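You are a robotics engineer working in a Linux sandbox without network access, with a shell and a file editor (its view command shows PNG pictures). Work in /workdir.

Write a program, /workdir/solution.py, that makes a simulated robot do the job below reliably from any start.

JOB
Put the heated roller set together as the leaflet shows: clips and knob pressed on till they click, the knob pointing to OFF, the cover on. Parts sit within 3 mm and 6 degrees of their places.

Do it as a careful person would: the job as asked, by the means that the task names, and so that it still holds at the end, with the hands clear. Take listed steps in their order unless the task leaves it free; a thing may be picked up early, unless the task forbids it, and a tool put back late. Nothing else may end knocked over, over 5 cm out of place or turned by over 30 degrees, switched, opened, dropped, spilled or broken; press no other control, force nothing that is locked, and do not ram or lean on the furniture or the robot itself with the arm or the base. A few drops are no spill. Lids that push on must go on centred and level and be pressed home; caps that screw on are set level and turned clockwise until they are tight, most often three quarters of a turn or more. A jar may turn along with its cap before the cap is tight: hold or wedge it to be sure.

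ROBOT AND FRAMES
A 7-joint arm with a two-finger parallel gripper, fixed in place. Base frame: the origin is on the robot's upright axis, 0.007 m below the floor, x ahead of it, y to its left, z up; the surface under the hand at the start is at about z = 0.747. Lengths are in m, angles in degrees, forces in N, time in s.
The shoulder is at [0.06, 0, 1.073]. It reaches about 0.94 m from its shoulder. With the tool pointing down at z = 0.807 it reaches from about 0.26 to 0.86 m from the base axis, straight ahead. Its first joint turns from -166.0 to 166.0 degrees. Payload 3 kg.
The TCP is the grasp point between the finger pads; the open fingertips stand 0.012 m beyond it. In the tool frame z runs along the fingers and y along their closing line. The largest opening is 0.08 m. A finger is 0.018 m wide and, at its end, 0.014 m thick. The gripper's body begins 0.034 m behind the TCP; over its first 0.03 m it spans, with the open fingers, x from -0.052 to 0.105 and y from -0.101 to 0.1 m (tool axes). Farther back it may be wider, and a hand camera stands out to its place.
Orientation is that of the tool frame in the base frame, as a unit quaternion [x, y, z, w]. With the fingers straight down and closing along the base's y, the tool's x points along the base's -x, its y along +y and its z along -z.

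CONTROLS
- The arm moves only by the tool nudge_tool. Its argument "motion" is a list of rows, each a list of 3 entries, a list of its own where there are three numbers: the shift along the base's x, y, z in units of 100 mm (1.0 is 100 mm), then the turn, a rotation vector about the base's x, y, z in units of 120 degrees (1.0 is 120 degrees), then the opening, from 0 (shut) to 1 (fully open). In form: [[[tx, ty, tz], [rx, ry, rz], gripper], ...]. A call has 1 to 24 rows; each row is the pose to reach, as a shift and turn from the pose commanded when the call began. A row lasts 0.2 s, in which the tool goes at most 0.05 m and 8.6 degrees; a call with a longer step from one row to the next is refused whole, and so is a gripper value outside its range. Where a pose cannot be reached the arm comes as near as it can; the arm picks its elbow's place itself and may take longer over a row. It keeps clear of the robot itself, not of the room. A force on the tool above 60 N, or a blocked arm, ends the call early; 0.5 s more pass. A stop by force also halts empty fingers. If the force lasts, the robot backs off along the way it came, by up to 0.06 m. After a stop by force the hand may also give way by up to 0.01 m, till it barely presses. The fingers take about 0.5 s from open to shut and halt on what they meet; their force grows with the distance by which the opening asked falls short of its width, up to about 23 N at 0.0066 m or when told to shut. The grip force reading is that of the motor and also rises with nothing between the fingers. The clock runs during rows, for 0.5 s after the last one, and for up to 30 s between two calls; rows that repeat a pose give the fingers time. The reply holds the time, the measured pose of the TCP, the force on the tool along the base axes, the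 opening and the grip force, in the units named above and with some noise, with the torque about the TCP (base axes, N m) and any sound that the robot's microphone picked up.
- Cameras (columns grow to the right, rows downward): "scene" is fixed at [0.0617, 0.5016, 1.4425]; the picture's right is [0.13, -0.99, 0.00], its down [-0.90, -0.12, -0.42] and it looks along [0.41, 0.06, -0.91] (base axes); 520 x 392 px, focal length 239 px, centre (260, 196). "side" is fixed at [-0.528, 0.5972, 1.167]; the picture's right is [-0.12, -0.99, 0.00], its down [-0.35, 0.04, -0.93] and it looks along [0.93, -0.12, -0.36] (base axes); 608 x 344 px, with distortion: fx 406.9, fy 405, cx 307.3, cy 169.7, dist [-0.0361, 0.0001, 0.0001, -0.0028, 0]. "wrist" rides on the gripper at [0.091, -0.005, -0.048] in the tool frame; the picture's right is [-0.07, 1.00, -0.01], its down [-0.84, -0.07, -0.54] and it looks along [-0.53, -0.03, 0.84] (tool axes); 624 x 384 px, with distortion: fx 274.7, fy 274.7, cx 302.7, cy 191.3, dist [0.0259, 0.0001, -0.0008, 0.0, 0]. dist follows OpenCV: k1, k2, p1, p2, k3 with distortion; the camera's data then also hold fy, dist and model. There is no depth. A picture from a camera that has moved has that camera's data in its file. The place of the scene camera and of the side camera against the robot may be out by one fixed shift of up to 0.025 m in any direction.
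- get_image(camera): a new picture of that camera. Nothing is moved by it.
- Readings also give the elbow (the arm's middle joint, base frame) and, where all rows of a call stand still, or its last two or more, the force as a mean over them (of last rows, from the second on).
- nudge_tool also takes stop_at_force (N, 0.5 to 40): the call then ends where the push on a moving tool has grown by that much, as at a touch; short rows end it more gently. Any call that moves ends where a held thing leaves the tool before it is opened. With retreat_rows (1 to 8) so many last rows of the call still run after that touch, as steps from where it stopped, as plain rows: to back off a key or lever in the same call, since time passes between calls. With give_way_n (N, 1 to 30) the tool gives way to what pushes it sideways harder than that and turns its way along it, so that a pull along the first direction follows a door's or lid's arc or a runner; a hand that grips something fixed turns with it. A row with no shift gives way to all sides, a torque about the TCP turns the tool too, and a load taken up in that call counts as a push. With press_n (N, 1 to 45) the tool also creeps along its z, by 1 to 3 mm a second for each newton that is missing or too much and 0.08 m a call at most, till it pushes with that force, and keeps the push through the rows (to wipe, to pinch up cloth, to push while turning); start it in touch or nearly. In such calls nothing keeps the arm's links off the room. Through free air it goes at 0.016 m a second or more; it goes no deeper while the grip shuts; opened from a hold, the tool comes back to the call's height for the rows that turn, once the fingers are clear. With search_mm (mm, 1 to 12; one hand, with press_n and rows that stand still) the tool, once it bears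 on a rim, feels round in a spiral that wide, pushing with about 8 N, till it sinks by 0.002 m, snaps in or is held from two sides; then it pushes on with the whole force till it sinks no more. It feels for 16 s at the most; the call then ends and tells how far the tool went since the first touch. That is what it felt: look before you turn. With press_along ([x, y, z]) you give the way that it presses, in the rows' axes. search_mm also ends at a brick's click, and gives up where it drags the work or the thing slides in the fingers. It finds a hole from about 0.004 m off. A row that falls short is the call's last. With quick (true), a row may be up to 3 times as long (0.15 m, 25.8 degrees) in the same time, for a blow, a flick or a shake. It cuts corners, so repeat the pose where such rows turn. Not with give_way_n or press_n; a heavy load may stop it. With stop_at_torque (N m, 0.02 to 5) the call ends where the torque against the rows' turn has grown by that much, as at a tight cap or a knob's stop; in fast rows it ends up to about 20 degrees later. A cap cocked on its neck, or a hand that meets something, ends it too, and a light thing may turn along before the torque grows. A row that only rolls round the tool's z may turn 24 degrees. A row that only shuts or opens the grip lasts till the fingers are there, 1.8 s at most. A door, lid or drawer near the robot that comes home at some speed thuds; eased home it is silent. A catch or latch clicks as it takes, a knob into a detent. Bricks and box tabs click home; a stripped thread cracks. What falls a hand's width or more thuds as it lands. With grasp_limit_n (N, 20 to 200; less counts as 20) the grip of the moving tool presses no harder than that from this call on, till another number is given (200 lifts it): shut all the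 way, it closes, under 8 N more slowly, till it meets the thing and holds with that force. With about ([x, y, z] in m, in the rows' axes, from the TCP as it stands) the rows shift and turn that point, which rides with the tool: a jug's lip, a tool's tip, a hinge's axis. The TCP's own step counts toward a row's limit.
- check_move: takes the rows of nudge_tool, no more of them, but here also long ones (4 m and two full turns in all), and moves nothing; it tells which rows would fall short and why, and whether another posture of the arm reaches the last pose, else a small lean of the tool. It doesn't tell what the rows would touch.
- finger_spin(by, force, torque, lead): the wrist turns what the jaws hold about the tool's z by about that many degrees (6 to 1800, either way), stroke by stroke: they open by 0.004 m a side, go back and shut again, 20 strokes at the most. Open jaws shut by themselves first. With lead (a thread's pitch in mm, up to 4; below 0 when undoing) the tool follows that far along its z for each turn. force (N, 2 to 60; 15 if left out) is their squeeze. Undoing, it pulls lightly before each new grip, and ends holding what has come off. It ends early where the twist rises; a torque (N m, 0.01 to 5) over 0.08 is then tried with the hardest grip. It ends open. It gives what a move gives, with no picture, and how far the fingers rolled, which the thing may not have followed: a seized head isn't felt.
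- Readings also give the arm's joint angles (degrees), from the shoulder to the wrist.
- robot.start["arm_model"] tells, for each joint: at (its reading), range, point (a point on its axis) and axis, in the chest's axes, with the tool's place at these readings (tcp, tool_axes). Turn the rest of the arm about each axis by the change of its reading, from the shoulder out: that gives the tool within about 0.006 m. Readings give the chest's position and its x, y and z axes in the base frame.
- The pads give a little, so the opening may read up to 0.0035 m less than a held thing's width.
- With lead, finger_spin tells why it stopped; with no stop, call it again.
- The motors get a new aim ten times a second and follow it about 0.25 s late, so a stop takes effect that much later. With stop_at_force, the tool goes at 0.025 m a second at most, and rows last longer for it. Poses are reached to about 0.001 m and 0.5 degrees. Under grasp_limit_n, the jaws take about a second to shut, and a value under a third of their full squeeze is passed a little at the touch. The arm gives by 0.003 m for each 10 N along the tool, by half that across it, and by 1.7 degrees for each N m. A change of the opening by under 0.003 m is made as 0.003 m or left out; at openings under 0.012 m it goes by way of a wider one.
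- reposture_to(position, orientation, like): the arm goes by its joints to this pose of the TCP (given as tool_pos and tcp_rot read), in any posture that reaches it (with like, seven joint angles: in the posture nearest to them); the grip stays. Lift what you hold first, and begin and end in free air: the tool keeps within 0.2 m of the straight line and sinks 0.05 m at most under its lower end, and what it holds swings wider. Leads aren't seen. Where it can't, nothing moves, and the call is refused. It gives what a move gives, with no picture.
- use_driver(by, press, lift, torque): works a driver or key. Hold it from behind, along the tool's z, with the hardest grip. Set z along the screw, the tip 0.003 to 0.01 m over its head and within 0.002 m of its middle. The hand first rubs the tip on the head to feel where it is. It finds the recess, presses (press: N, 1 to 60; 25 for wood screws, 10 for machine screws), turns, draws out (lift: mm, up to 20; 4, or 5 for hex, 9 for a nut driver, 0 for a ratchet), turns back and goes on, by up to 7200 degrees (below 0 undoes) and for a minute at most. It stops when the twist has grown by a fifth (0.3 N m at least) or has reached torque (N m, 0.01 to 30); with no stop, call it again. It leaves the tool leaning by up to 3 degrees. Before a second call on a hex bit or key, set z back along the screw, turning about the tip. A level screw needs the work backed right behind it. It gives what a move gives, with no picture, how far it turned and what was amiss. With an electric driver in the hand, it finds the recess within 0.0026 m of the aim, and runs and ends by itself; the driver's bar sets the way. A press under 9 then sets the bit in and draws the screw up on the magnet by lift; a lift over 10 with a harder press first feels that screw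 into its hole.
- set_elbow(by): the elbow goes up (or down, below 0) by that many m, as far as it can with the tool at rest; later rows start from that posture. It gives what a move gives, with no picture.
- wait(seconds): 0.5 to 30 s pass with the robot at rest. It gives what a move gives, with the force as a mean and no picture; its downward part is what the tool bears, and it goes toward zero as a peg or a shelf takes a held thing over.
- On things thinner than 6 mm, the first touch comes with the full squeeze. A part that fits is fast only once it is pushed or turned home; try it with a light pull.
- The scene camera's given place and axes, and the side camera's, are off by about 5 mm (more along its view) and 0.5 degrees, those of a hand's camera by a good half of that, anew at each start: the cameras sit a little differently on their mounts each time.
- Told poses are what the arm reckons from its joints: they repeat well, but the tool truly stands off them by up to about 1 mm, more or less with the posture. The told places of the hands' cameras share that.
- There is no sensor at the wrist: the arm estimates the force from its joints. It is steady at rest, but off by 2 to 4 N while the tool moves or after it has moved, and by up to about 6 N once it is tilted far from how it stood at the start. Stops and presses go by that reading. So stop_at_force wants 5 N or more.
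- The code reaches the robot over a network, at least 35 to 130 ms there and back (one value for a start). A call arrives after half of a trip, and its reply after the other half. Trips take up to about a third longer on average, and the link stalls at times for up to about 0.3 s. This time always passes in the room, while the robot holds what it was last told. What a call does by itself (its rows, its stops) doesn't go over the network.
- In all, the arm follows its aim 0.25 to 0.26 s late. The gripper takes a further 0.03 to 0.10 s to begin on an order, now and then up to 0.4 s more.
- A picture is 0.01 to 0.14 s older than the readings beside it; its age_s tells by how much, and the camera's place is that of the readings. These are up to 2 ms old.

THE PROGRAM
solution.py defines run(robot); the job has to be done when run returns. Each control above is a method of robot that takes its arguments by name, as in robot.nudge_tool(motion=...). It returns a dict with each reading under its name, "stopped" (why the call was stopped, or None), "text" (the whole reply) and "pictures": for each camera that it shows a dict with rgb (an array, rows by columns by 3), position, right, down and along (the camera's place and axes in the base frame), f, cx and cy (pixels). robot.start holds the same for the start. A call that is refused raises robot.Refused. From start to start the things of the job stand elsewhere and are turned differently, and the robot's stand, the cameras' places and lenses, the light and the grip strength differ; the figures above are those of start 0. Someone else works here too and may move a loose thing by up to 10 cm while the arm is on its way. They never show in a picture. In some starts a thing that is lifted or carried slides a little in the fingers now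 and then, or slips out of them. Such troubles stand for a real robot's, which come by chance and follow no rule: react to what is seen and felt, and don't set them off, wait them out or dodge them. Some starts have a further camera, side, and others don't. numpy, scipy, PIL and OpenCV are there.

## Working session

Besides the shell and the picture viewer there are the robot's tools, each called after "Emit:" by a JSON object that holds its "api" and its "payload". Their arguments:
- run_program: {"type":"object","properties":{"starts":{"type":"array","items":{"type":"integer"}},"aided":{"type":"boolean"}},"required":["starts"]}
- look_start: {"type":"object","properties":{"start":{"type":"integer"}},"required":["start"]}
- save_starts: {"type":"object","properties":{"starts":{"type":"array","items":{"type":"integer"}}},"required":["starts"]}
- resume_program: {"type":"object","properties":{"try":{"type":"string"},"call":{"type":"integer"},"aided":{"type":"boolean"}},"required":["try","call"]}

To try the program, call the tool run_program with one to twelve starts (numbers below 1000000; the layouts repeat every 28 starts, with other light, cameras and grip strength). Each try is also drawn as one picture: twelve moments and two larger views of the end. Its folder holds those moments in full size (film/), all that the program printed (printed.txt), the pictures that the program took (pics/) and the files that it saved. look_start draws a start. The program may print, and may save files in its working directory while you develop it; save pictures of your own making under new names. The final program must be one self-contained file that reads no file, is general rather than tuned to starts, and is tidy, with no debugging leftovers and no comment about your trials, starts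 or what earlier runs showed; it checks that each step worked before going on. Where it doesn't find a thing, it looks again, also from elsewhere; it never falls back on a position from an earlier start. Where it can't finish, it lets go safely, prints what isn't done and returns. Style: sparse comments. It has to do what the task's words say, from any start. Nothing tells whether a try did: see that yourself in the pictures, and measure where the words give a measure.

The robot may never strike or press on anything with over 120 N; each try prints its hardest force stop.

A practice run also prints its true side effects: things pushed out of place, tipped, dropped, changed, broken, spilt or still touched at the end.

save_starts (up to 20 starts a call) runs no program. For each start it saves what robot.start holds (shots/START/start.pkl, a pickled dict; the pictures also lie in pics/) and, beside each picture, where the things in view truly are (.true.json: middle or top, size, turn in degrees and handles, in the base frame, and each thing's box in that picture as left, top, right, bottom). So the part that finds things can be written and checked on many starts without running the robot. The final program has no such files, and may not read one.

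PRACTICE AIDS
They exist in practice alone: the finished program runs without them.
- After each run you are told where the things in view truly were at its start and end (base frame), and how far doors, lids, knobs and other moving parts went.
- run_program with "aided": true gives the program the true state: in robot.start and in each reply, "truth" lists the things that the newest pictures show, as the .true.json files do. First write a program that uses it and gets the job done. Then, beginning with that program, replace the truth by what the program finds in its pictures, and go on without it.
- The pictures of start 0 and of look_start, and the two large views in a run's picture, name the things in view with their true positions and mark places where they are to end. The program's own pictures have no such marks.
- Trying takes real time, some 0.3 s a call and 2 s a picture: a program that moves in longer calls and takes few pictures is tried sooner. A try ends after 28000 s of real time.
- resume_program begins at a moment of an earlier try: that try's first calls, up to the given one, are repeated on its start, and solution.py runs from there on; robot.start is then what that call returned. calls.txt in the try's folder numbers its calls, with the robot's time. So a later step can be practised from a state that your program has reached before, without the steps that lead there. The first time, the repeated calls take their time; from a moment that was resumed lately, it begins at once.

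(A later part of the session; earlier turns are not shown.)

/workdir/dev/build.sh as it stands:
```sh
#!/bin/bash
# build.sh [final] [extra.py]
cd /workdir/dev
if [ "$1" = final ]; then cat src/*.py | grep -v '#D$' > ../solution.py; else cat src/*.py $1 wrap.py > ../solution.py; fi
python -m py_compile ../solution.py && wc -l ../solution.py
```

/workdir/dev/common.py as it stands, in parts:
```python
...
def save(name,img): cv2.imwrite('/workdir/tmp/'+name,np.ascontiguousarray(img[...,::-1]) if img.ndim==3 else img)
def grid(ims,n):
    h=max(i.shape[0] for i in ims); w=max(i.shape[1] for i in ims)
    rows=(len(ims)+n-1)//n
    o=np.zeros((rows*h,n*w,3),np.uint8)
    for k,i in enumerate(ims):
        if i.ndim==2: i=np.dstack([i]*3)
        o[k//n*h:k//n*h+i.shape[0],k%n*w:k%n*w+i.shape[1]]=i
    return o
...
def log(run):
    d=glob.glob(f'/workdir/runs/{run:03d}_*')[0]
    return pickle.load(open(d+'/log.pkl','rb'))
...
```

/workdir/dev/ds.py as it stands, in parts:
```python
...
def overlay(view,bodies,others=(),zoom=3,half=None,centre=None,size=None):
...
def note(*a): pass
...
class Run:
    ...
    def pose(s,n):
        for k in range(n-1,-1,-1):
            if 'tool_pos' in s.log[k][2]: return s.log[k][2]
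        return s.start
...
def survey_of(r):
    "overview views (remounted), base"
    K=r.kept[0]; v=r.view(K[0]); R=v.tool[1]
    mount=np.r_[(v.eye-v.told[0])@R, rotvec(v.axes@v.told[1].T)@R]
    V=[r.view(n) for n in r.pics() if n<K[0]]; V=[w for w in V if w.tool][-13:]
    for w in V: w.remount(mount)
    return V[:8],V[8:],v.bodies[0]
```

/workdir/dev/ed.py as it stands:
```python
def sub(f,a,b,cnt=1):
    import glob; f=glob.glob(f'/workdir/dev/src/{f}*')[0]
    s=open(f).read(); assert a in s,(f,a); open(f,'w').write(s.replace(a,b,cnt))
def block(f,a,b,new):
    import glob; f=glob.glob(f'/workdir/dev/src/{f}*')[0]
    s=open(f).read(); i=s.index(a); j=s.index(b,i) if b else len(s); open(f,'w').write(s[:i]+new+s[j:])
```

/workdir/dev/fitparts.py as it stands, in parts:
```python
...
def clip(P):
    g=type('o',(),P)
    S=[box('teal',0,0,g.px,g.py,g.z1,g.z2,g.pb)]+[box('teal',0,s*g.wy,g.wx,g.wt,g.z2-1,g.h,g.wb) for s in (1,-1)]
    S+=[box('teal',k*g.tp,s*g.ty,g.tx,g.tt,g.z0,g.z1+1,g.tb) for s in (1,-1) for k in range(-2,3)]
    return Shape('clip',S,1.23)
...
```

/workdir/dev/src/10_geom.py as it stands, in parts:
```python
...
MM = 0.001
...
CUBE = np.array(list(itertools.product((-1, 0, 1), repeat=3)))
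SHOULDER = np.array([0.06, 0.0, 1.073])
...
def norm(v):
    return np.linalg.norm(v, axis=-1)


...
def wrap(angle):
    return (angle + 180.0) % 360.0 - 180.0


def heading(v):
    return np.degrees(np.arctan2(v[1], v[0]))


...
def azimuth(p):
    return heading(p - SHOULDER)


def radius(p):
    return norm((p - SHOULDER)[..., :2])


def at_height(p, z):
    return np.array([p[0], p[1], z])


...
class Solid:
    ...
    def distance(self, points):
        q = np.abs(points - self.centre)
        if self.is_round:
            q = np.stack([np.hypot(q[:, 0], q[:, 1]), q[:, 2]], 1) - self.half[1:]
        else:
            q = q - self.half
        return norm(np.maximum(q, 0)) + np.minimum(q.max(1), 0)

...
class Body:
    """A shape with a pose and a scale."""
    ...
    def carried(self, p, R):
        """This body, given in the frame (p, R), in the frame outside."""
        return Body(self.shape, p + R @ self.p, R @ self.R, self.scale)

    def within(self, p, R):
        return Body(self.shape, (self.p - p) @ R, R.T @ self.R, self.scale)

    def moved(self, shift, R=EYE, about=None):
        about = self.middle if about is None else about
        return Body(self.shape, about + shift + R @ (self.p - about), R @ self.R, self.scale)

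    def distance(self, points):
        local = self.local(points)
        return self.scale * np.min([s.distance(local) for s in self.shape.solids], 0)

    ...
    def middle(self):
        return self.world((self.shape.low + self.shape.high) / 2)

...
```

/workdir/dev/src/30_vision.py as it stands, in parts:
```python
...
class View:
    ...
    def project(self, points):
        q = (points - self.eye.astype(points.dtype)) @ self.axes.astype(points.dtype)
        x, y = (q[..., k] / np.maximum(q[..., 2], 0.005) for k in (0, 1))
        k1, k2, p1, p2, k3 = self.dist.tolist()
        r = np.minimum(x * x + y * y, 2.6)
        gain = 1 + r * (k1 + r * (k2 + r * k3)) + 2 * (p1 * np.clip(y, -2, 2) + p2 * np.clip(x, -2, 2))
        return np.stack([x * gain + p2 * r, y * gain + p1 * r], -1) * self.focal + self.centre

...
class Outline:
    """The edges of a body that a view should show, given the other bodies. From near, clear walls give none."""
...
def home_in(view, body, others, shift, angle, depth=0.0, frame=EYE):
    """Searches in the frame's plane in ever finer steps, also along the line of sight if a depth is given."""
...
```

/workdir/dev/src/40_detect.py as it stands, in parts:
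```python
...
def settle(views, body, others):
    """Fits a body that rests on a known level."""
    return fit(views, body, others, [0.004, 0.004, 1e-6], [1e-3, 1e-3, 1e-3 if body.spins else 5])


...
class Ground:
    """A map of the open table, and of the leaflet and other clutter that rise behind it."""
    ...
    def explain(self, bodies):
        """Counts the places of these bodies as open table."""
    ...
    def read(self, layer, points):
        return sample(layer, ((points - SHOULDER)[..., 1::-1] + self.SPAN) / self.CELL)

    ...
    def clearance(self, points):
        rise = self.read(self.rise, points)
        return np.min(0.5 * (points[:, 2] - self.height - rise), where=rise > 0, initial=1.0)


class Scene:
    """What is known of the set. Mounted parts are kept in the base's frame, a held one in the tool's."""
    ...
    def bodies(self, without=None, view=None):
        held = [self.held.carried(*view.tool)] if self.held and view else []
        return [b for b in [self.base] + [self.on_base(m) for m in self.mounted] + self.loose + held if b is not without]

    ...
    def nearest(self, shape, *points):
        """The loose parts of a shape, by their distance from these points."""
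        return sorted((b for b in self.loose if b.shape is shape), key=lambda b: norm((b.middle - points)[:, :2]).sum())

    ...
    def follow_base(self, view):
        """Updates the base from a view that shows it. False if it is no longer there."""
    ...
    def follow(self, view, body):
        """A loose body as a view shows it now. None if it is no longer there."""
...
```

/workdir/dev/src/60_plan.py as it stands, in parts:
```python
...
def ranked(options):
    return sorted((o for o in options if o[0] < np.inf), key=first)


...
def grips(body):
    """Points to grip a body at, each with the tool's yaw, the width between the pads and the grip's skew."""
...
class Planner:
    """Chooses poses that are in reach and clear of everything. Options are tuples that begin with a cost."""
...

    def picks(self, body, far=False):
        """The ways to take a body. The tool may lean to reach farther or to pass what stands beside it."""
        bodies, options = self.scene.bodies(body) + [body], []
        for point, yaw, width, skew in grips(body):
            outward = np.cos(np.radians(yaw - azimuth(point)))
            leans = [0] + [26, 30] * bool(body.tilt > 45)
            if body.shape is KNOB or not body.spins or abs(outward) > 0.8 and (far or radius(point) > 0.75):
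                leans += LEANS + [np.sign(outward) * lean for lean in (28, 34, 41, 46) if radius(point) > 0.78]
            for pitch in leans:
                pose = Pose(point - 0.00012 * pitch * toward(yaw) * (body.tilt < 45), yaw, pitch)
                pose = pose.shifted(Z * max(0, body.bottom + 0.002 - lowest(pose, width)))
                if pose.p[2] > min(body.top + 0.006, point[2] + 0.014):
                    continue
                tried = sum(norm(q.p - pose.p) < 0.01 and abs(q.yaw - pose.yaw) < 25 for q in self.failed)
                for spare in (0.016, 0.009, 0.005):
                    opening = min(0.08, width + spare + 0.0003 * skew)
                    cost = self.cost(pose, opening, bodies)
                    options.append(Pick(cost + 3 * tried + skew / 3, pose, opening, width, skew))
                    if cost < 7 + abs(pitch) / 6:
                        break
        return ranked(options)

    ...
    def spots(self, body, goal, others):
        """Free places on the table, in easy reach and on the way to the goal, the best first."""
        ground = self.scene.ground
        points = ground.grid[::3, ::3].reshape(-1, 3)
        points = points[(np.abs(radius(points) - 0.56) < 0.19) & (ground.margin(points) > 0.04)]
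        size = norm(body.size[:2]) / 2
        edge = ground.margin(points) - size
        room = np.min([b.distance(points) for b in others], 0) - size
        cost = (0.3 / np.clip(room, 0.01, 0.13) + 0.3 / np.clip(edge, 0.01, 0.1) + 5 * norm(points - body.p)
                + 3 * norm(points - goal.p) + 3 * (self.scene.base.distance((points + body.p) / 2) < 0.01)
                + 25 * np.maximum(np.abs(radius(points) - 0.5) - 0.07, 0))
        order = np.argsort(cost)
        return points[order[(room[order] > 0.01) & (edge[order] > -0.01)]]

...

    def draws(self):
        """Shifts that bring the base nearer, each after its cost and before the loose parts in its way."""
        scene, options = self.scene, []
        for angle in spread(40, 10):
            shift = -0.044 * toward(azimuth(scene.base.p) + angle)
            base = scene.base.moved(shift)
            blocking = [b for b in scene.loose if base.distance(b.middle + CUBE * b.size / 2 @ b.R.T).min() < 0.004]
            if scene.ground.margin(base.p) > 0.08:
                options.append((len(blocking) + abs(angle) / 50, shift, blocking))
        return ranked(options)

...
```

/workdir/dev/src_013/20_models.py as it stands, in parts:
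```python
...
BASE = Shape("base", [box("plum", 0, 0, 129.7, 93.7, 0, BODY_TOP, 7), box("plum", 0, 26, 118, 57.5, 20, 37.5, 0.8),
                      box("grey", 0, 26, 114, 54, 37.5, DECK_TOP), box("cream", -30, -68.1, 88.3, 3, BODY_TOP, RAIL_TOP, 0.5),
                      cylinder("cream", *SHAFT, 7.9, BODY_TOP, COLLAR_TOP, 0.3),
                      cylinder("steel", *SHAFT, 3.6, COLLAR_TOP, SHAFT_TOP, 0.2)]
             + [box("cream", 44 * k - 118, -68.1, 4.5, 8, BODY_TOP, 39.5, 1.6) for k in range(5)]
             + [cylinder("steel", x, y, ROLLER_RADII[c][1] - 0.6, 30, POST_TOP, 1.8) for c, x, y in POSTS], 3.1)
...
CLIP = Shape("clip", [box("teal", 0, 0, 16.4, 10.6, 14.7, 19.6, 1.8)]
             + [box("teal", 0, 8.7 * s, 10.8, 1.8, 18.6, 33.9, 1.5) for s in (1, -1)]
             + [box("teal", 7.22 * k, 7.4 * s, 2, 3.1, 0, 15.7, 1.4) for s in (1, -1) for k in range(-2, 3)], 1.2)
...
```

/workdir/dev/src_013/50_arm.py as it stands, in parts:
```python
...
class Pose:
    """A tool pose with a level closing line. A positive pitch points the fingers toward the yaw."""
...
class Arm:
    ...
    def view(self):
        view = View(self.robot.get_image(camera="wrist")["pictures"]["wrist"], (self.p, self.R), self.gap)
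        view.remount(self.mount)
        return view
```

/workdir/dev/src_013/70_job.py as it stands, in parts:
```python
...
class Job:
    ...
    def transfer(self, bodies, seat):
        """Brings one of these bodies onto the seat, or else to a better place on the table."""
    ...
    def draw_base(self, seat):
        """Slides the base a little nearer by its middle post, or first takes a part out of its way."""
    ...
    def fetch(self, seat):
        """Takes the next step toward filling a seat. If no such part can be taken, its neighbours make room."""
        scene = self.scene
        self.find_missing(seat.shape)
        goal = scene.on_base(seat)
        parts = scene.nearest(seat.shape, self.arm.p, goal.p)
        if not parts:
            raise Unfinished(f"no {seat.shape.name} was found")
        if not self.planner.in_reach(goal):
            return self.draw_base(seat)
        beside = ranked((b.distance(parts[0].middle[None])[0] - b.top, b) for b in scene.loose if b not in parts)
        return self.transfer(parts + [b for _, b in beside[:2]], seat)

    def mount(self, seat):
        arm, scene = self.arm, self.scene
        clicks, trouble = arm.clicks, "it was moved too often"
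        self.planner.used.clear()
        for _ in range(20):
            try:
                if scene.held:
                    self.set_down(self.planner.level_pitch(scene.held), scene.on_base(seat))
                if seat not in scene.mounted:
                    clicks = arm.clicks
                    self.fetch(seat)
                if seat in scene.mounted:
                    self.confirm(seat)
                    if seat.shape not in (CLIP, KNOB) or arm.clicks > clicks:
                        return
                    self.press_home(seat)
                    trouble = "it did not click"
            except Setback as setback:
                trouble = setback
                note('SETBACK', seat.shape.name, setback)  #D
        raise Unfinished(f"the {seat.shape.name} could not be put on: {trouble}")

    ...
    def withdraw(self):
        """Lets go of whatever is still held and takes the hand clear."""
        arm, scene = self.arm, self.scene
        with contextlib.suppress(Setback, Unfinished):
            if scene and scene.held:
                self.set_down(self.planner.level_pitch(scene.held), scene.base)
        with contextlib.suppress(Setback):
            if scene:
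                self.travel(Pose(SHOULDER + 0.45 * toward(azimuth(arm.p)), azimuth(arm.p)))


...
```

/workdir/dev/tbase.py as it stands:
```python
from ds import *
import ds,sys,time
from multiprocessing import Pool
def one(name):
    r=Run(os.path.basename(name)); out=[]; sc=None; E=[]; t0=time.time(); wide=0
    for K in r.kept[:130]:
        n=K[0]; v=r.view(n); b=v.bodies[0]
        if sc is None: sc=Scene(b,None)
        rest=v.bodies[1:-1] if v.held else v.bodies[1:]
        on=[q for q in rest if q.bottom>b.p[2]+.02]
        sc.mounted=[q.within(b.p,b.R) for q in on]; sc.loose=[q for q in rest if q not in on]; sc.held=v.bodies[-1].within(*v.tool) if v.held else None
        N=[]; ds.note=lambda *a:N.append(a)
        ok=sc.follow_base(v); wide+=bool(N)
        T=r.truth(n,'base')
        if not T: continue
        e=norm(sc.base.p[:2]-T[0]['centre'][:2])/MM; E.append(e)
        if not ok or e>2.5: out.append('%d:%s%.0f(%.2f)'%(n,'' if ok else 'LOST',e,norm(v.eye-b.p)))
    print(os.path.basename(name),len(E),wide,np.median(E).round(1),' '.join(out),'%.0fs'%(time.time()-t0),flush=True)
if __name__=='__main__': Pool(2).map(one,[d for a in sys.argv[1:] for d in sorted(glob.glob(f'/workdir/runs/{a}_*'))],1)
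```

View /workdir/tmp/a.png

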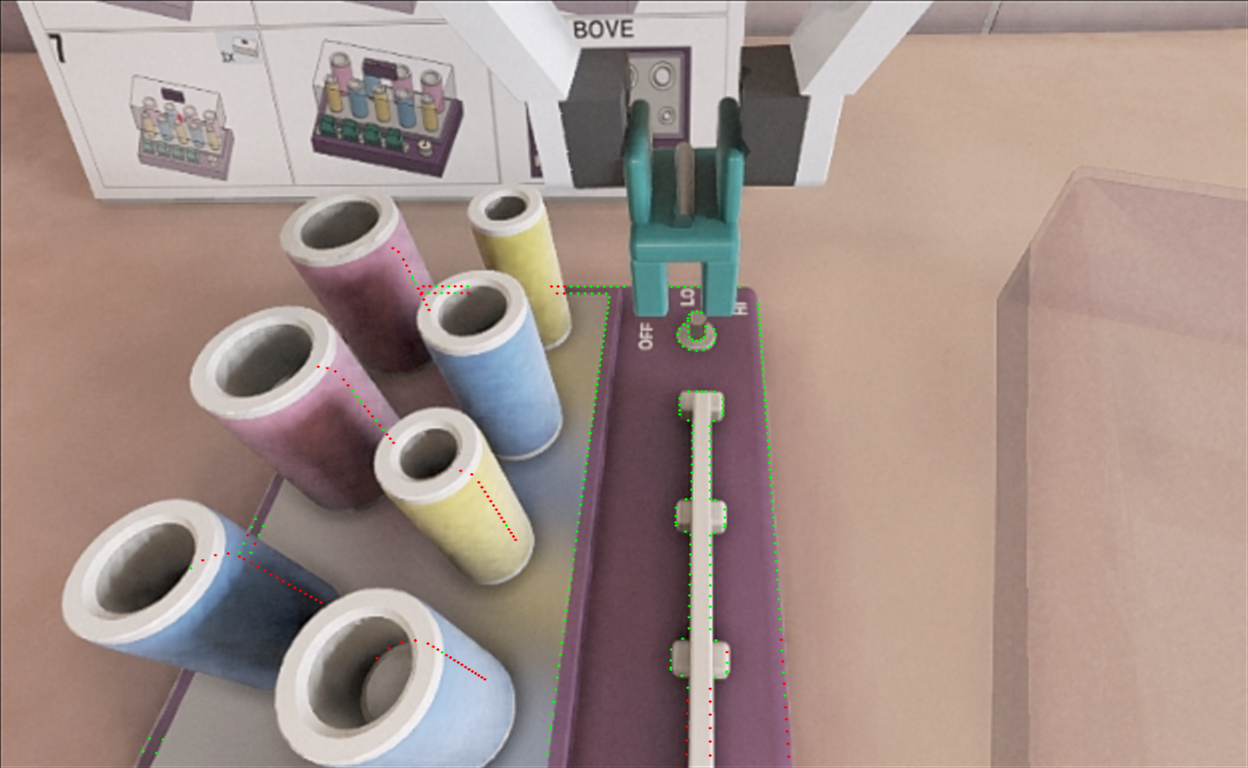

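```bash
cd /workdir/dev; cat > e.py <<'EOF'
from ed import *
block('40','    def follow_base','    def follow(self','''    def follow_base(self, view):
        """Checks the base against a view, and measures it anew if the view is near and steep. False if it is gone."""
        others = self.bodies(self.base, view)
        if len(Outline(view, self.base, others).uv) < 120:
            return True
        sight, fits = view.eye - self.base.p, []
        for shift, yaw in ((0, 0), (0.006, 2), (0.015, 5), (0.05, 15), (0.11, 30)):
            base = home_in(view, self.base, others, shift, yaw)[1] if shift else self.base
            around = [m.carried(base.p, base.R) for m in self.mounted] + others[len(self.mounted):]
            base = settle([view], base, around)
            outline = Outline(view, base, around)
            quality = outline.quality(*base.R.T[:2]) - 0.1 * bool(shift)
            if shift: note('base lost', shift, len(outline.uv), outline.quality(), quality)  #D
            if len(outline.uv) >= 80 and outline.quality() > 0.55 and quality > 0.3:
                fits.append((quality, self.base if sight @ sight > 0.45 * sight[2] and shift < 0.01 else base))
                if quality > 0.52:
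                    break
        self.base = max(fits, key=first, default=(0, self.base))[1]
        return bool(fits)

''')
EOF
python e.py; python tbase.py 012 013; sed -n '/plan clip/,$p' ../runs/013_start16/notes.txt | grep -v '^[0-9]* \(held\|press\|gripped\|lowered\)' | cut -c1-200 | head -50
```

```text
012_start13 97 1 0.4  10s
012_start2 109 1 0.8  12s
012_start20 45 2 1.2 31:56(0.21) 6s
012_start24 82 2 0.5  9s
012_start23 105 1 0.5  14s
013_start12 87 1 0.8 133:3(0.22) 10s
012_start3 84 0 0.5  11s
013_start16 101 1 0.9  12s
013_start2 130 1 0.4  15s
013_start20 117 0 0.8  14s
013_start24 99 0 0.4  12s
013_start8 123 0 0.7  14s
182 plan clip B(0.8011 0.2171 0.7516 t90 y150) P(r0.77 az16 z0.758 tw119 p-15) 20 15 13 P(r0.53 az11 z0.758 tw-60 p-15) -15
193 SLID
197 plan clip B(0.5828 0.0968 0.7516 t90 y-49) P(r0.53 az10 z0.758 tw30 p22) 16 0 7 P(r0.50 az12 z0.762 tw20 p-55) -55
211 plan clip B(0.5448 0.0976 0.7575 t0 y-58) P(r0.49 az11 z0.777 tw-70 p0) 16 0 4 P(r0.58 az30 z0.806 tw101 p0) None
225 HEARD snap
229 seated 1.5 [-0.0 -0.4 0.0] 1.36 0.912
230 plan clip B(0.6842 0.0582 0.7516 t90 y-126) P(r0.63 az5 z0.758 tw33 p15) 20 15 11 P(r0.56 az10 z0.758 tw30 p15) 15
243 plan clip B(0.6099 0.0992 0.7516 t90 y-140) P(r0.56 az10 z0.758 tw-60 p22) 16 0 8 P(r0.52 az61 z0.762 tw20 p-55) -55
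258 plan clip B(0.3086 0.4542 0.7575 t0 y-9) P(r0.52 az61 z0.777 tw110 p0) 16 0 4 P(r0.58 az34 z0.806 tw97 p-0) None
275 seated 1.52 [-0.9 0.1 0.0] 0.649 0.867
280 touch P(r0.58 az34 z0.814 tw97 p0) [0.4 0.7 0.1] [-0.8 -0.9 4.2]
281 HEARD snap
285 seated 1.49 [0.1 -0.4 0.0] 1.45 0.943
286 plan clip B(0.6030 -0.0232 0.7516 t90 y-51) P(r0.54 az-3 z0.758 tw42 p22) 16 0 7 P(r0.52 az61 z0.762 tw20 p-55) -55
296 SLID
300 plan clip B(0.3084 0.4524 0.7575 t0 y-9) P(r0.52 az61 z0.777 tw-70 p0) 16 0 4 P(r0.57 az38 z0.806 tw93 p0) None
303 SETBACK clip the part is not where it was
304 plan clip B(0.3097 0.4599 0.7575 t0 y-2) P(r0.52 az62 z0.777 tw-64 p0) 16 0 4 P(r0.57 az38 z0.806 tw93 p-0) None
320 seated 1.5 [-1.2 -0.2 0.0] 0.217 0.823
325 HEARD snap
325 touch P(r0.57 az38 z0.814 tw93 p0) [0.1 -0.0 -0.9] [-0.8 -0.9 4.9]
337 seated 1.49 [-0.5 -0.2 0.0] 0.105 0.882
338 plan cover B(0.8213 0.0409 0.7883 t0 y124) P(r0.76 az3 z0.833 tw31 p0) 16 0 6 P(r0.74 az8 z0.833 tw30 p0) 0
347 SLID
351 plan cover B(0.7902 0.1009 0.7883 t0 y128) P(r0.74 az8 z0.833 tw30 p0) 16 0 6 P(r0.74 az8 z0.833 tw30 p0) 0
361 SLID
365 plan cover B(0.7910 0.1001 0.7883 t0 y128) P(r0.74 az8 z0.833 tw30 p0) 16 0 6 P(r0.74 az8 z0.833 tw30 p0) 0
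375 SLID
379 plan cover B(0.7902 0.1008 0.7883 t0 y128) P(r0.74 az8 z0.833 tw30 p0) 16 0 6 P(r0.68 az8 z0.833 tw30 p0) 0
393 plan cover B(0.7306 0.1003 0.7883 t0 y129) P(r0.68 az9 z0.833 tw30 p0) 16 0 6 P(r0.68 az8 z0.833 tw30 p0) 0
403 SLID
407 plan cover B(0.7311 0.1011 0.7883 t0 y128) P(r0.68 az9 z0.833 tw30 p0) 16 0 6 P(r0.66 az68 z0.833 tw30 p0) 0
418 SLID
422 plan cover B(0.3098 0.6108 0.7883 t0 y-172) P(r0.66 az68 z0.833 tw30 p0) 16 0 6 P(r0.66 az68 z0.833 tw30 p0) 0
432 SLID
436 plan cover B(0.3096 0.6100 0.7883 t0 y-172) P(r0.66 az68 z0.833 tw30 p0) 16 0 6 P(r0.66 az68 z0.833 tw30 p0) 0
446 SLID
450 plan cover B(0.3098 0.6102 0.7883 t0 y-172) P(r0.66 az68 z0.833 tw30 p0) 16 0 6 P(r0.71 az72 z0.833 tw30 p0) 0
460 SLID
464 plan cover B(0.2799 0.6714 0.7883 t0 y-168) P(r0.71 az72 z0.833 tw30 p0) 16 0 6 P(r0.71 az72 z0.833 tw30 p0) 0
474 SLID
478 plan cover B(0.2789 0.6711 0.7883 t0 y-168) P(r0.71 az72 z0.833 tw30 p0) 16 0 6 P(r0.73 az67 z0.833 tw30 p0) 0
488 SLID
492 plan cover B(0.3402 0.6703 0.7883 t0 y-173) P(r0.73 az67 z0.833 tw30 p0) 16 0 6 P(r0.68 az63 z0.833 tw30 p0) 0
502 SLID
506 plan cover B(0.3699 0.6109 0.7883 t0 y-177) P(r0.69 az63 z0.833 tw30 p0) 16 0 6 P(r0.73 az67 z0.833 tw30 p0) 0
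516 SLID
520 plan cover B(0.3400 0.6702 0.7883 t0 y-173) P(r0.73 az67 z0.833 tw30 p0) 16 0 6 P(r0.62 az63 z0.833 tw30 p0) 0
530 SLID
534 plan cover B(0.3388 0.5513 0.7883 t0 y-177) P(r0.62 az63 z0.833 tw30 p0) 16 0 6 P(r0.62 az63 z0.833 tw30 p0) 0
```

```bash
cd /workdir/dev; cat >> ds.py <<'EOF'
def scene_at(r,n):
    V,C,base=survey_of(r); sc=Scene(base,Ground(V,base)); sc.ground.explain(r.view(r.kept[0][0]).bodies)
    v=r.view(max(K[0] for K in r.kept if K[0]<=n)); b=sc.base=v.bodies[0]
    rest=v.bodies[1:-1] if v.held else v.bodies[1:]
    on=[q for q in rest if q.bottom>b.p[2]+.02]
    sc.mounted=[q.within(b.p,b.R) for q in on]; sc.loose=[q for q in rest if q not in on]; sc.held=v.bodies[-1].within(*v.tool) if v.held else None
    return sc
def groundpic(sc,k=5):
    g=sc.ground; im=np.zeros(g.bare.shape+(3,),np.uint8); im[g.margins>0]=(90,90,90); im[g.bare]=(170,170,170); im[...,0]=np.where(g.rise>0,80+np.clip(g.rise*600,0,175),im[...,0])
    im=cv2.resize(im,None,fx=k,fy=k,interpolation=cv2.INTER_NEAREST)
    for b in sc.bodies():
        P=b.middle+CUBE*b.size/2@b.R.T; uv=(((P-SHOULDER)[:,1::-1]+g.SPAN)/g.CELL+.5)*k
        cv2.polylines(im,[cv2.convexHull(uv.astype(np.int32))],True,(0,160,0) if b.shape is CLIP else (0,0,255),1)
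    return im[::-1,::-1][15*k:135*k,25*k:225*k]
EOF
cat > t.py <<'EOF'
from ds import *
r=Run('013_start16'); sc=scene_at(r,337); pl=Planner(sc)
b=sc.nearest(CLIP,sc.base.p)[0]; print(b.middle,heading(b.R[:,2]),radius(b.p),azimuth(b.p))
for o in pl.picks(b)[:8]: print(o.cost,o.pose.twist,o.pose.pitch,o.skew)
for point,yaw,width,skew in grips(b):
    print(round(wrap(yaw-azimuth(point))),skew,[(p,int(Pose(point,yaw,p).reachable),round(clearance(Pose(point+Z*.006,yaw,p),width+.01,[],sc.ground)/MM)) for p in (-22,-15,0,15,22,30)])
V,C,base=survey_of(r)
v=min(V,key=lambda v:norm(v.project(b.middle)-v.centre))
save('a.png',grid([groundpic(sc),overlay(v,[b],zoom=1.6)[::-1,::-1]],1))
EOF
python t.py
```

```text
[0.726 0.431 0.752] 127.61509608517258 0.7947629079424078 31.777432667555832
95 0 [(-22, 0, -30), (-15, 1, -28), (0, 0, -23), (15, 0, -24), (22, 0, -27), (30, 0, -30)]
110 15 [(-22, 1, -31), (-15, 1, -28), (0, 0, -23), (15, 0, -27), (22, 0, -29), (30, 0, -32)]
80 15 [(-22, 0, -31), (-15, 0, -28), (0, 0, -21), (15, 1, -25), (22, 1, -27), (30, 1, -28)]
125 30 [(-22, 1, -32), (-15, 1, -30), (0, 0, -25), (15, 0, -27), (22, 0, -30), (30, 0, -35)]
65 30 [(-22, 0, -27), (-15, 0, -24), (0, 0, -19), (15, 1, -18), (22, 1, -17), (30, 1, -17)]
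-85 0 [(-22, 0, -27), (-15, 0, -24), (0, 0, -23), (15, 1, -28), (22, 0, -30), (30, 0, -34)]
-70 15 [(-22, 0, -29), (-15, 0, -27), (0, 0, -23), (15, 1, -28), (22, 1, -31), (30, 1, -37)]
-100 15 [(-22, 1, -27), (-15, 1, -25), (0, 0, -21), (15, 0, -34), (22, 0, -40), (30, 0, -48)]
-55 30 [(-22, 0, -30), (-15, 0, -27), (0, 0, -25), (15, 1, -30), (22, 1, -32), (30, 1, -36)]
-115 30 [(-22, 0, -17), (-15, 0, -18), (0, 0, -30), (15, 0, -51), (22, 0, -59), (30, 0, -66)]
-175 0 [(-22, 1, 10), (-15, 1, -2), (0, 0, -28), (15, 0, -49), (22, 0, -57), (30, 0, -64)]
-160 15 [(-22, 0, 11), (-15, 0, -2), (0, 0, -28), (15, 0, -49), (22, 0, -57), (30, 0, -64)]
170 15 [(-22, 1, -11), (-15, 1, -15), (0, 0, -26), (15, 0, -47), (22, 0, -55), (30, 0, -62)]
-145 30 [(-22, 0, 10), (-15, 0, -3), (0, 0, -29), (15, 0, -50), (22, 0, -58), (30, 0, -65)]
155 30 [(-22, 1, -22), (-15, 1, -22), (0, 0, -25), (15, 0, -46), (22, 0, -53), (30, 0, -61)]
5 0 [(-22, 0, -21), (-15, 0, -15), (0, 0, -5), (15, 1, 5), (22, 1, 10), (30, 1, 13)]
20 15 [(-22, 0, -6), (-15, 0, 1), (0, 0, 14), (15, 1, 20), (22, 1, 20), (30, 1, 20)]
-10 15 [(-22, 0, -32), (-15, 0, -29), (0, 0, -22), (15, 1, -15), (22, 1, -11), (30, 1, -6)]
35 30 [(-22, 0, -17), (-15, 0, -13), (0, 0, -3), (15, 1, 7), (22, 1, 11), (30, 1, 16)]
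-25 30 [(-22, 0, -32), (-15, 0, -29), (0, 0, -25), (15, 1, -22), (22, 1, -22), (30, 1, -21)]
```

View /workdir/tmp/a.png

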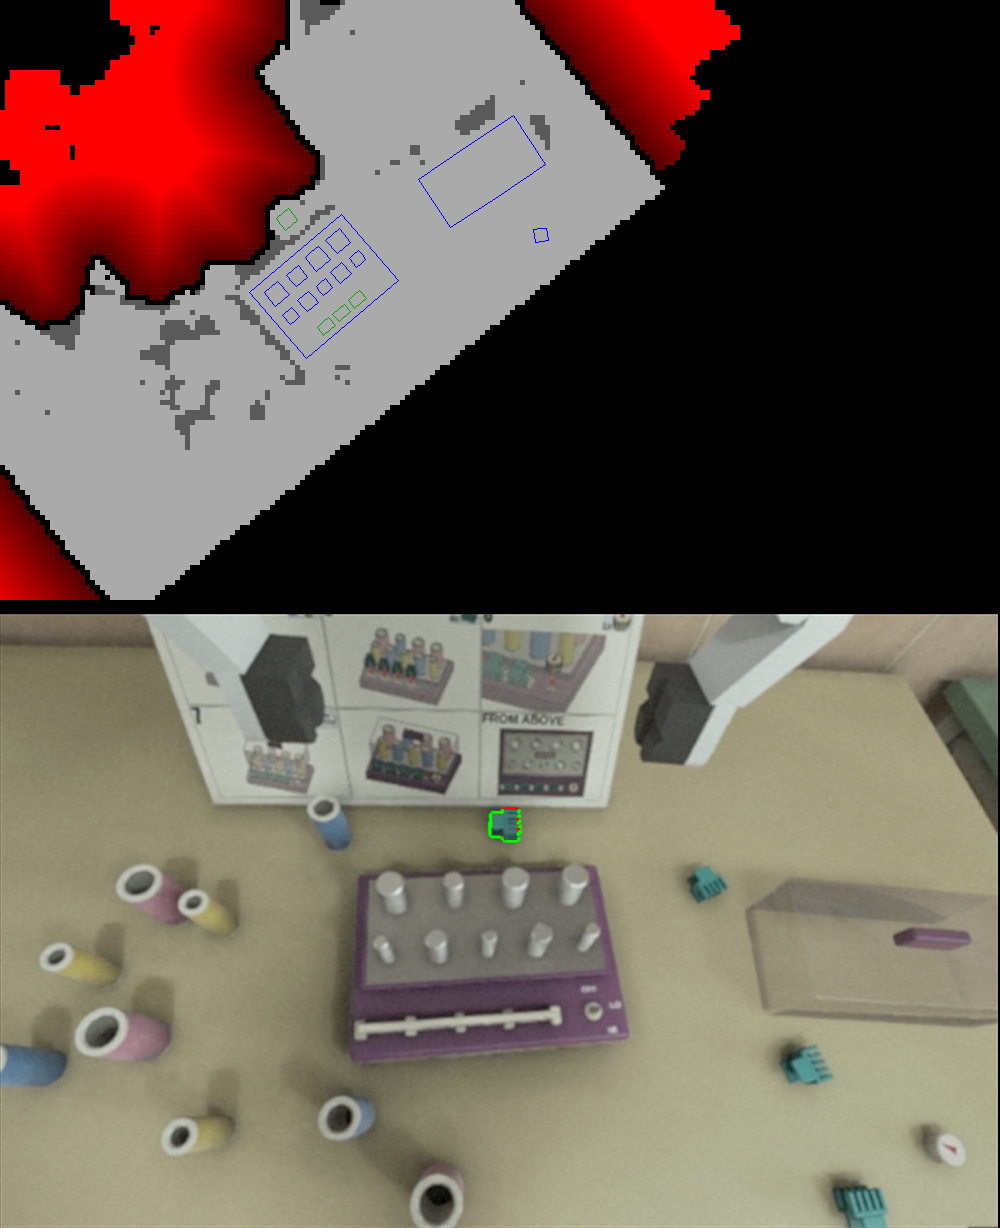

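```bash
cd /workdir/dev; cat > t.py <<'EOF'
from ds import *
r=Run('013_start16'); sc=scene_at(r,337); pl=Planner(sc)
b=sc.nearest(CLIP,sc.base.p)[0]
print('with rollers',len(pl.picks(b)))
M=sc.mounted; sc.mounted=[]
for o in pl.picks(b)[:5]: print('without',round(o.cost,1),round(o.pose.twist),o.pose.pitch,o.skew)
sc.mounted=M; c,shift,bl=pl.draws()[0]; sc.base=sc.base.moved(shift)
for o in pl.picks(b)[:5]: print('drawn',round(o.cost,1),round(o.pose.twist),o.pose.pitch,o.skew)
EOF
python t.py; python tplan.py
```

```text
with rollers 0
without 9.4 185 -22 0
drawn 9.1 185 -22 0
drawn 10.1 185 -28.0 0
drawn 10.6 20 8 15
drawn 13.3 20 0 15
drawn 16.7 20 0 15
1 21 pink seat p22 c7/7 21s
0 22 pink seat p8 c4/4; yell seat p15 c6/5; clip move p-15 c8/4 24s
2 23 blue seat p15 c6/6; knob seat p-8 c5/6; cove move p46 c22/9 skew13 22s
3 20 blue seat p8 c5/5; yell seat p15 c9/7; yell seat p8 c5/4; cove seat p22 c13/6 18s
5 20  18s
4 22 blue seat p22 c10/7; clip move p22 c16/5 skew15 25s
6 19 yell seat p-22 c12/8; knob seat p-8 c5/6 17s
7 19 yell seat p8 c5/7 19s
8 24 pink seat p22 c7/7; blue move p41 c14/8; yell seat p-8 c7/6; knob seat p8 c5/10; cove seat p22 c15/7 24s
9 22 knob seat p-8 c5/10; cove seat p8 c10/4 20s
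10 19 knob seat p-8 c6/6 17s
11 20 blue seat p22 c8/7; clip tip p22 c14/10; clip move p8 c5/4; knob seat p-15 c6/8 19s
13 20 knob seat p-15 c8/8; press -8 20s
12 20 pink seat p8 c4/4; blue seat p22 c10/7; yell seat p15 c8/11; DRAW; clip seat p8 c5/13; press 15; knob seat p-15 c7/11; press -8; cove seat p22 c12/6 29s
14 20 pink seat p22 c7/7; blue seat p15 c6/6; clip tip p22 c13/10; knob seat p-8 c6/6 22s
15 21 cove move p34 c12/7 19s
17 21 knob seat p8 c5/10 21s
16 22 clip move p-15 c9/5; clip move p8 c11/3 skew15; clip move p15 c11/4 skew15 26s
18 21 knob seat p-15 c6/8; press -8 20s
19 20 pink seat p15 c6/5; blue seat p22 c8/7; knob seat p15 c7/13 20s
20 20  19s
21 21 clip move p-22 c9/6; clip move p8 c5/3 21s
22 20 pink seat p22 c10/7 16s
23 20 pink seat p8 c4/4; blue seat p8 c6/5; yell move p41 c12/8; cove seat p15 c10/5 21s
24 23 pink seat p22 c12/7; yell seat p8 c4/9; yell seat p8 c5/6; clip move p8 c5/3; clip seat p8 c6/10; press 15; knob seat p22 c7/10; cove move p46 c16/9 30s
25 22 blue move p34 c10/7; yell seat p15 c7/7; knob seat p-8 c5/8; press -8; cove seat p8 c6/4 18s
26 21 blue seat p15 c6/6 20s
27 21  21s
```

```bash
cd /workdir/dev; cat > e.py <<'EOF'
from ed import *
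sub('60','''    def picks(self, body, far=False):''','''    def picks(self, body, far=False, others=None):''')
sub('60','bodies, options = self.scene.bodies(body) + [body], []','bodies, options = (self.scene.bodies(body) if others is None else others) + [body], []')
sub('60','''        size = norm(body.size[:2]) / 2
        edge =''','''        if body.shape is not goal.shape:
            points = points[norm((points - body.p)[:, :2]) > 0.1]
        size = norm(body.size[:2]) / 2
        edge =''')
sub('60','''    def draws(self):''','''    def blockers(self, body):
        """The loose neighbours that keep the hand from a body, or else the base if it does."""
        scene = self.scene
        others = scene.bodies(body)
        near = [b for d, b in ranked((b.distance(body.middle[None])[0], b) for b in scene.loose if b is not body) if d < 0.15]
        for group in [[b] for b in near] + [near]:
            if self.picks(body, others=[b for b in others if b not in group]):
                return group
        return [scene.base] if self.picks(body, others=[]) else []

    def draws(self):''')
block('70','        beside = ranked(','    def mount','''        if not any(self.planner.picks(part) for part in parts):
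            parts = self.planner.blockers(parts[0]) or parts
        return self.draw_base(seat) if scene.base in parts else self.transfer(parts, seat)

''')
EOF
python e.py; cat > t.py <<'EOF'
from ds import *
import time
r=Run('013_start16'); sc=scene_at(r,337); pl=Planner(sc)
b=sc.nearest(CLIP,sc.base.p)[0]; t=time.time()
print([q.shape.name for q in pl.blockers(b)],time.time()-t)
EOF
python t.py; grep -h -B3 -A3 'slipped' ../runs/01[123]*/notes.txt | grep -v held | cut -c1-170 | head -90
```

```text
['base'] 2.937563419342041
301 gripped -1 [0.6 -0.2 0.4] [1.1 -1.4 -0.4]
303 HEARD thud
304 SETBACK clip a part slipped out of the fingers
306 found clip 2.62 B(0.2227 0.5281 0.7515 t0 y2)
307 plan clip B(0.2227 0.5281 0.7515 t0 y2) P(r0.55 az73 z0.772 tw109 p0) 16 P(r0.69 az36 z0.801 tw-70 p0) None
312 gripped -1 [0.1 -0.2 0.7] [1.5 -0.9 -0.2]
--
347 plan clip B(0.6707 0.1604 0.7455 t90 y-105) P(r0.63 az15 z0.752 tw-30 p20) 16 P(r0.57 az77 z0.756 tw20 p-55) -55
354 gripped -0.2 [0.2 -0.2 0.1] [0.7 -0.3 -1.2]
357 SETBACK clip a part slipped out of the fingers
359 found clip 2.63 B(0.7527 0.1157 0.7455 t90 y26)
360 plan clip B(0.7527 0.1157 0.7455 t90 y26) P(r0.70 az9 z0.752 tw107 p25) 16 P(r0.57 az77 z0.755 tw20 p-55) -55
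365 gripped -0.2 [-0.2 -0.7 -0.4] [1.5 -0.4 -1.4]
--
467 gripped -0.9 [-0.8 0.2 -0.3] [1.7 0.0 -0.9]
473 SETBACK knob a part slipped out of the fingers
476 found knob 2.52 B(0.2801 0.4913 0.7430 t0 y169)
477 plan knob B(0.2801 0.4913 0.7430 t0 y169) P(r0.54 az66 z0.754 tw14 p0) 16 P(r0.54 az66 z0.754 tw30 p0) 0
482 gripped -0.9 [0.3 -0.3 0.0] [1.9 -0.6 -1.1]
--
552 gripped -1.2 [0.2 -0.2 0.3] [1.6 0.3 -1.2]
555 HEARD thud
556 SETBACK knob a part slipped out of the fingers
558 found knob 2.51 B(0.2802 0.4905 0.7430 t0 y-98)
559 plan knob B(0.2802 0.4905 0.7430 t0 y-98) P(r0.54 az66 z0.754 tw16 p0) 16 P(r0.54 az66 z0.754 tw30 p0) 0
564 gripped -0.9 [-0.2 -0.3 0.2] [1.5 0.5 -1.7]
--
142 plan blue roller B(0.4842 0.6169 0.7751 t0 y0) P(r0.75 az55 z0.798 tw20 p0) 16 P(r0.67 az41 z0.833 tw54 p-0) None
147 gripped -0.2 [-0.1 -0.1 -0.2] [0.4 -0.6 1.6]
149 SETBACK blue roller a part slipped out of the fingers
152 found blue roller 2.7 B(0.4417 0.6248 0.7608 t90 y-101)
188 found knob 2.1 B(0.8377 0.1949 0.7594 t90 y118)
189 plan blue roller B(0.4435 0.6243 0.7608 t90 y-101) P(r0.73 az59 z0.763 tw-70 p20) 16 P(r0.54 az59 z0.791 tw-20 p-55) -55
--
148 plan yellow roller B(0.3730 0.3149 0.7645 t0 y-0) P(r0.44 az45 z0.788 tw15 p0) 16 0 3 P(r0.61 az38 z0.824 tw-42 p-0) None
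153 gripped -0.3 [0.0 -0.6 -0.1] [1.2 -1.4 -0.5]
155 SETBACK yellow roller a part slipped out of the fingers
160 found yellow roller 2.03 B(0.3727 0.3151 0.7645 t0 y-0)
161 plan yellow roller B(0.3727 0.3151 0.7645 t0 y-0) P(r0.44 az45 z0.788 tw15 p0) 16 0 3 P(r0.61 az38 z0.824 tw-42 p-0) None
166 gripped -0.3 [0.3 -0.1 -0.1] [1.5 -0.9 -0.6]
168 SETBACK yellow roller a part slipped out of the fingers
171 found yellow roller 2.12 B(0.3726 0.3143 0.7645 t0 y-0)
172 plan yellow roller B(0.3726 0.3143 0.7645 t0 y-0) P(r0.44 az45 z0.788 tw15 p0) 16 0 3 P(r0.62 az38 z0.824 tw-42 p0) None
177 gripped -0.7 [0.1 0.7 0.2] [0.3 -1.2 -0.8]
--
496 plan knob B(0.3317 0.4924 0.7427 t0 y172) P(r0.56 az61 z0.753 tw66 p-8) 16 0 5 P(r0.65 az47 z0.784 tw52 p-8) None
501 gripped -1.2 [0.4 -0.4 0.7] [0.9 0.4 -1.0]
503 SETBACK knob a part slipped out of the fingers
505 found knob 2.47 B(0.3603 0.4501 0.7427 t0 y-177)
506 plan knob B(0.3603 0.4501 0.7427 t0 y-177) P(r0.54 az57 z0.753 tw82 p-22) 16 0 8 P(r0.65 az47 z0.784 tw52 p-22) None
511 gripped -1.2 [0.0 -0.1 -0.3] [2.0 -0.9 -1.2]
--
917 SETBACK knob the part would not go on
920 HEARD thud
921 SETBACK knob a part slipped out of the fingers
923 found knob 2.32 B(0.3637 0.3646 0.7427 t0 y168)
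924 plan knob B(0.3637 0.3646 0.7427 t0 y168) P(r0.47 az50 z0.753 tw88 p-8) 16 0 7 P(r0.65 az47 z0.784 tw67 p-8) None
929 gripped -0.9 [-0.6 0.0 0.1] [2.2 0.0 -1.6]
--
34 gripped -1.7 [-0.3 0.2 0.1] [1.6 0.0 0.5]
36 HEARD thud
37 SETBACK pink roller a part slipped out of the fingers
39 found pink roller 2.1 B(0.5639 0.6458 0.7642 t90 y131)
40 plan pink roller B(0.5639 0.6458 0.7642 t90 y131) P(r0.81 az52 z0.764 tw184 p-8) 20 15 14 P(r0.54 az59 z0.764 tw180 p-8) -8
46 gripped -0.9 [-0.1 -0.2 -0.3] [1.4 -0.4 0.3]
--
54 plan pink roller B(0.3530 0.4596 0.7642 t90 y89) P(r0.54 az59 z0.764 tw-60 p22) 16 0 8 P(r0.54 az59 z0.791 tw-20 p-55) -55
61 gripped -1.6 [-0.6 0.8 0.3] [2.1 1.2 0.9]
64 SETBACK pink roller a part slipped out of the fingers
67 found pink roller 2.28 B(0.3430 0.4632 0.7642 t90 y85)
68 plan pink roller B(0.3430 0.4632 0.7642 t90 y85) P(r0.54 az60 z0.764 tw-65 p22) 16 0 8 P(r0.54 az59 z0.791 tw-20 p-55) -55
73 gripped -1 [0.7 -0.1 0.3] [1.3 -0.4 0.0]
--
209 gripped -0.6 [1.2 0.2 -0.5] [-0.6 -0.1 2.6]
211 HEARD thud
212 SETBACK yellow roller a part slipped out of the fingers
214 found yellow roller 2.37 B(0.3803 0.5624 0.7582 t90 y50)
215 plan yellow roller B(0.3803 0.5624 0.7582 t90 y50) P(r0.65 az60 z0.760 tw-10 p0) 16 0 4 P(r0.58 az64 z0.760 tw-60 p0) 0
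220 gripped 0.1 [-0.3 -0.7 -0.1] [0.1 0.7 1.0]
--
333 HEARD thud
334 SETBACK clip a part slipped out of the fingers
337 found clip 2.66 B(0.2384 0.5122 0.7414 t90 y-84)
338 plan clip B(0.2384 0.5122 0.7414 t90 y-84) P(r0.54 az71 z0.748 tw-65 p22) 16 0 8 P(r0.55 az70 z0.752 tw20 p-55) -55
343 gripped -0.1 [0.2 0.2 0.2] [1.5 3.0 1.7]
```

```bash
cd /workdir/dev; diff -r src_013 src | grep -c '^>' ; grep -n 'blockers' src/*.py; ./build.sh; cat > t.py <<'EOF'
from ds import *
for name in sorted(glob.glob('/workdir/runs/01[123]_*')):
    L=open(name+'/notes.txt').read().split('\n'); g=0
    if not any('slipped' in l for l in L): continue
    r=Run(os.path.basename(name))
    for l in L:
        if 'gripped' in l: g=int(l.split()[0])
        if 'slipped' in l:
            n=int(l.split()[0]); k=next(k for k in range(g,n) if r.log[k][2].get('stopped') or r.log[k][2].get('finger_gap',1)<.008)
            a=r.pose(g); b=r.log[k][2]; base=[K for K in r.kept if K[0]<=n][-1][3][0]; B=Body(BASE,*base[1:])
            print(os.path.basename(name),l.split()[2],'dt %.1f'%(b['time']-a['time']),'moved xy %.0f z %.0f'%(norm((np.array(b['tool_pos'])-a['tool_pos'])[:2])/MM,(b['tool_pos'][2]-a['tool_pos'][2])/MM),'to base %.0f'%(B.distance(at_height(b['tool_pos'],B.p[2]+.01)[None])[0]/MM),str(b['stopped'])[:60])
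EOF
python t.py
```

```text
47
src/60_plan.py:189:    def blockers(self, body):
src/70_job.py:333:            parts = self.planner.blockers(parts[0]) or parts
1591 ../solution.py
012_start2 clip dt 3.4 moved xy 50 z 124 to base 220 stopped in row 5: the held thing left the tool; the commande
012_start2 clip dt 2.2 moved xy 1 z 124 to base 106 stopped in row 7: the held thing left the tool; the commande
012_start2 knob dt 5.1 moved xy 1 z 36 to base 161 stopped in row 6: the held thing left the tool; the commande
012_start2 knob dt 3.3 moved xy 1 z 125 to base 161 stopped in row 2: the held thing left the tool; the commande
012_start24 blue dt 1.5 moved xy 0 z 68 to base 103 stopped in row 4: the held thing left the tool; the commande
013_start2 yellow dt 1.4 moved xy 0 z 71 to base 59 stopped in row 4: the held thing left the tool; the commande
013_start2 yellow dt 1.5 moved xy 0 z 70 to base 58 stopped in row 4: the held thing left the tool; the commande
013_start2 knob dt 1.7 moved xy 1 z 114 to base 119 stopped in row 6: the held thing left the tool; the commande
013_start2 knob dt 9.3 moved xy 223 z 40 to base -10 stopped in row 5: the force on the tool changed by as much a
013_start24 pink dt 2.1 moved xy 1 z 119 to base 84 stopped in row 6: the held thing left the tool; the commande
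013_start24 pink dt 1.6 moved xy 0 z 91 to base 112 stopped in row 5: the held thing left the tool; the commande
013_start24 yellow dt 3.7 moved xy 111 z 118 to base 162 stopped in row 7: the held thing left the tool; the commande
013_start8 clip dt 8.1 moved xy 470 z 72 to base 137 stopped in row 3: the held thing left the tool; the commande
```

```bash
cd /workdir/dev; cat > e.py <<'EOF'
from ed import *
sub('70','contextlib.suppress(Setback, Unfinished):','contextlib.suppress(Setback, Unfinished, self.robot.Refused):')
sub('70','contextlib.suppress(Setback):','contextlib.suppress(Setback, self.robot.Refused):')
EOF
python e.py; ./build.sh
```

```text
1591 ../solution.py
```

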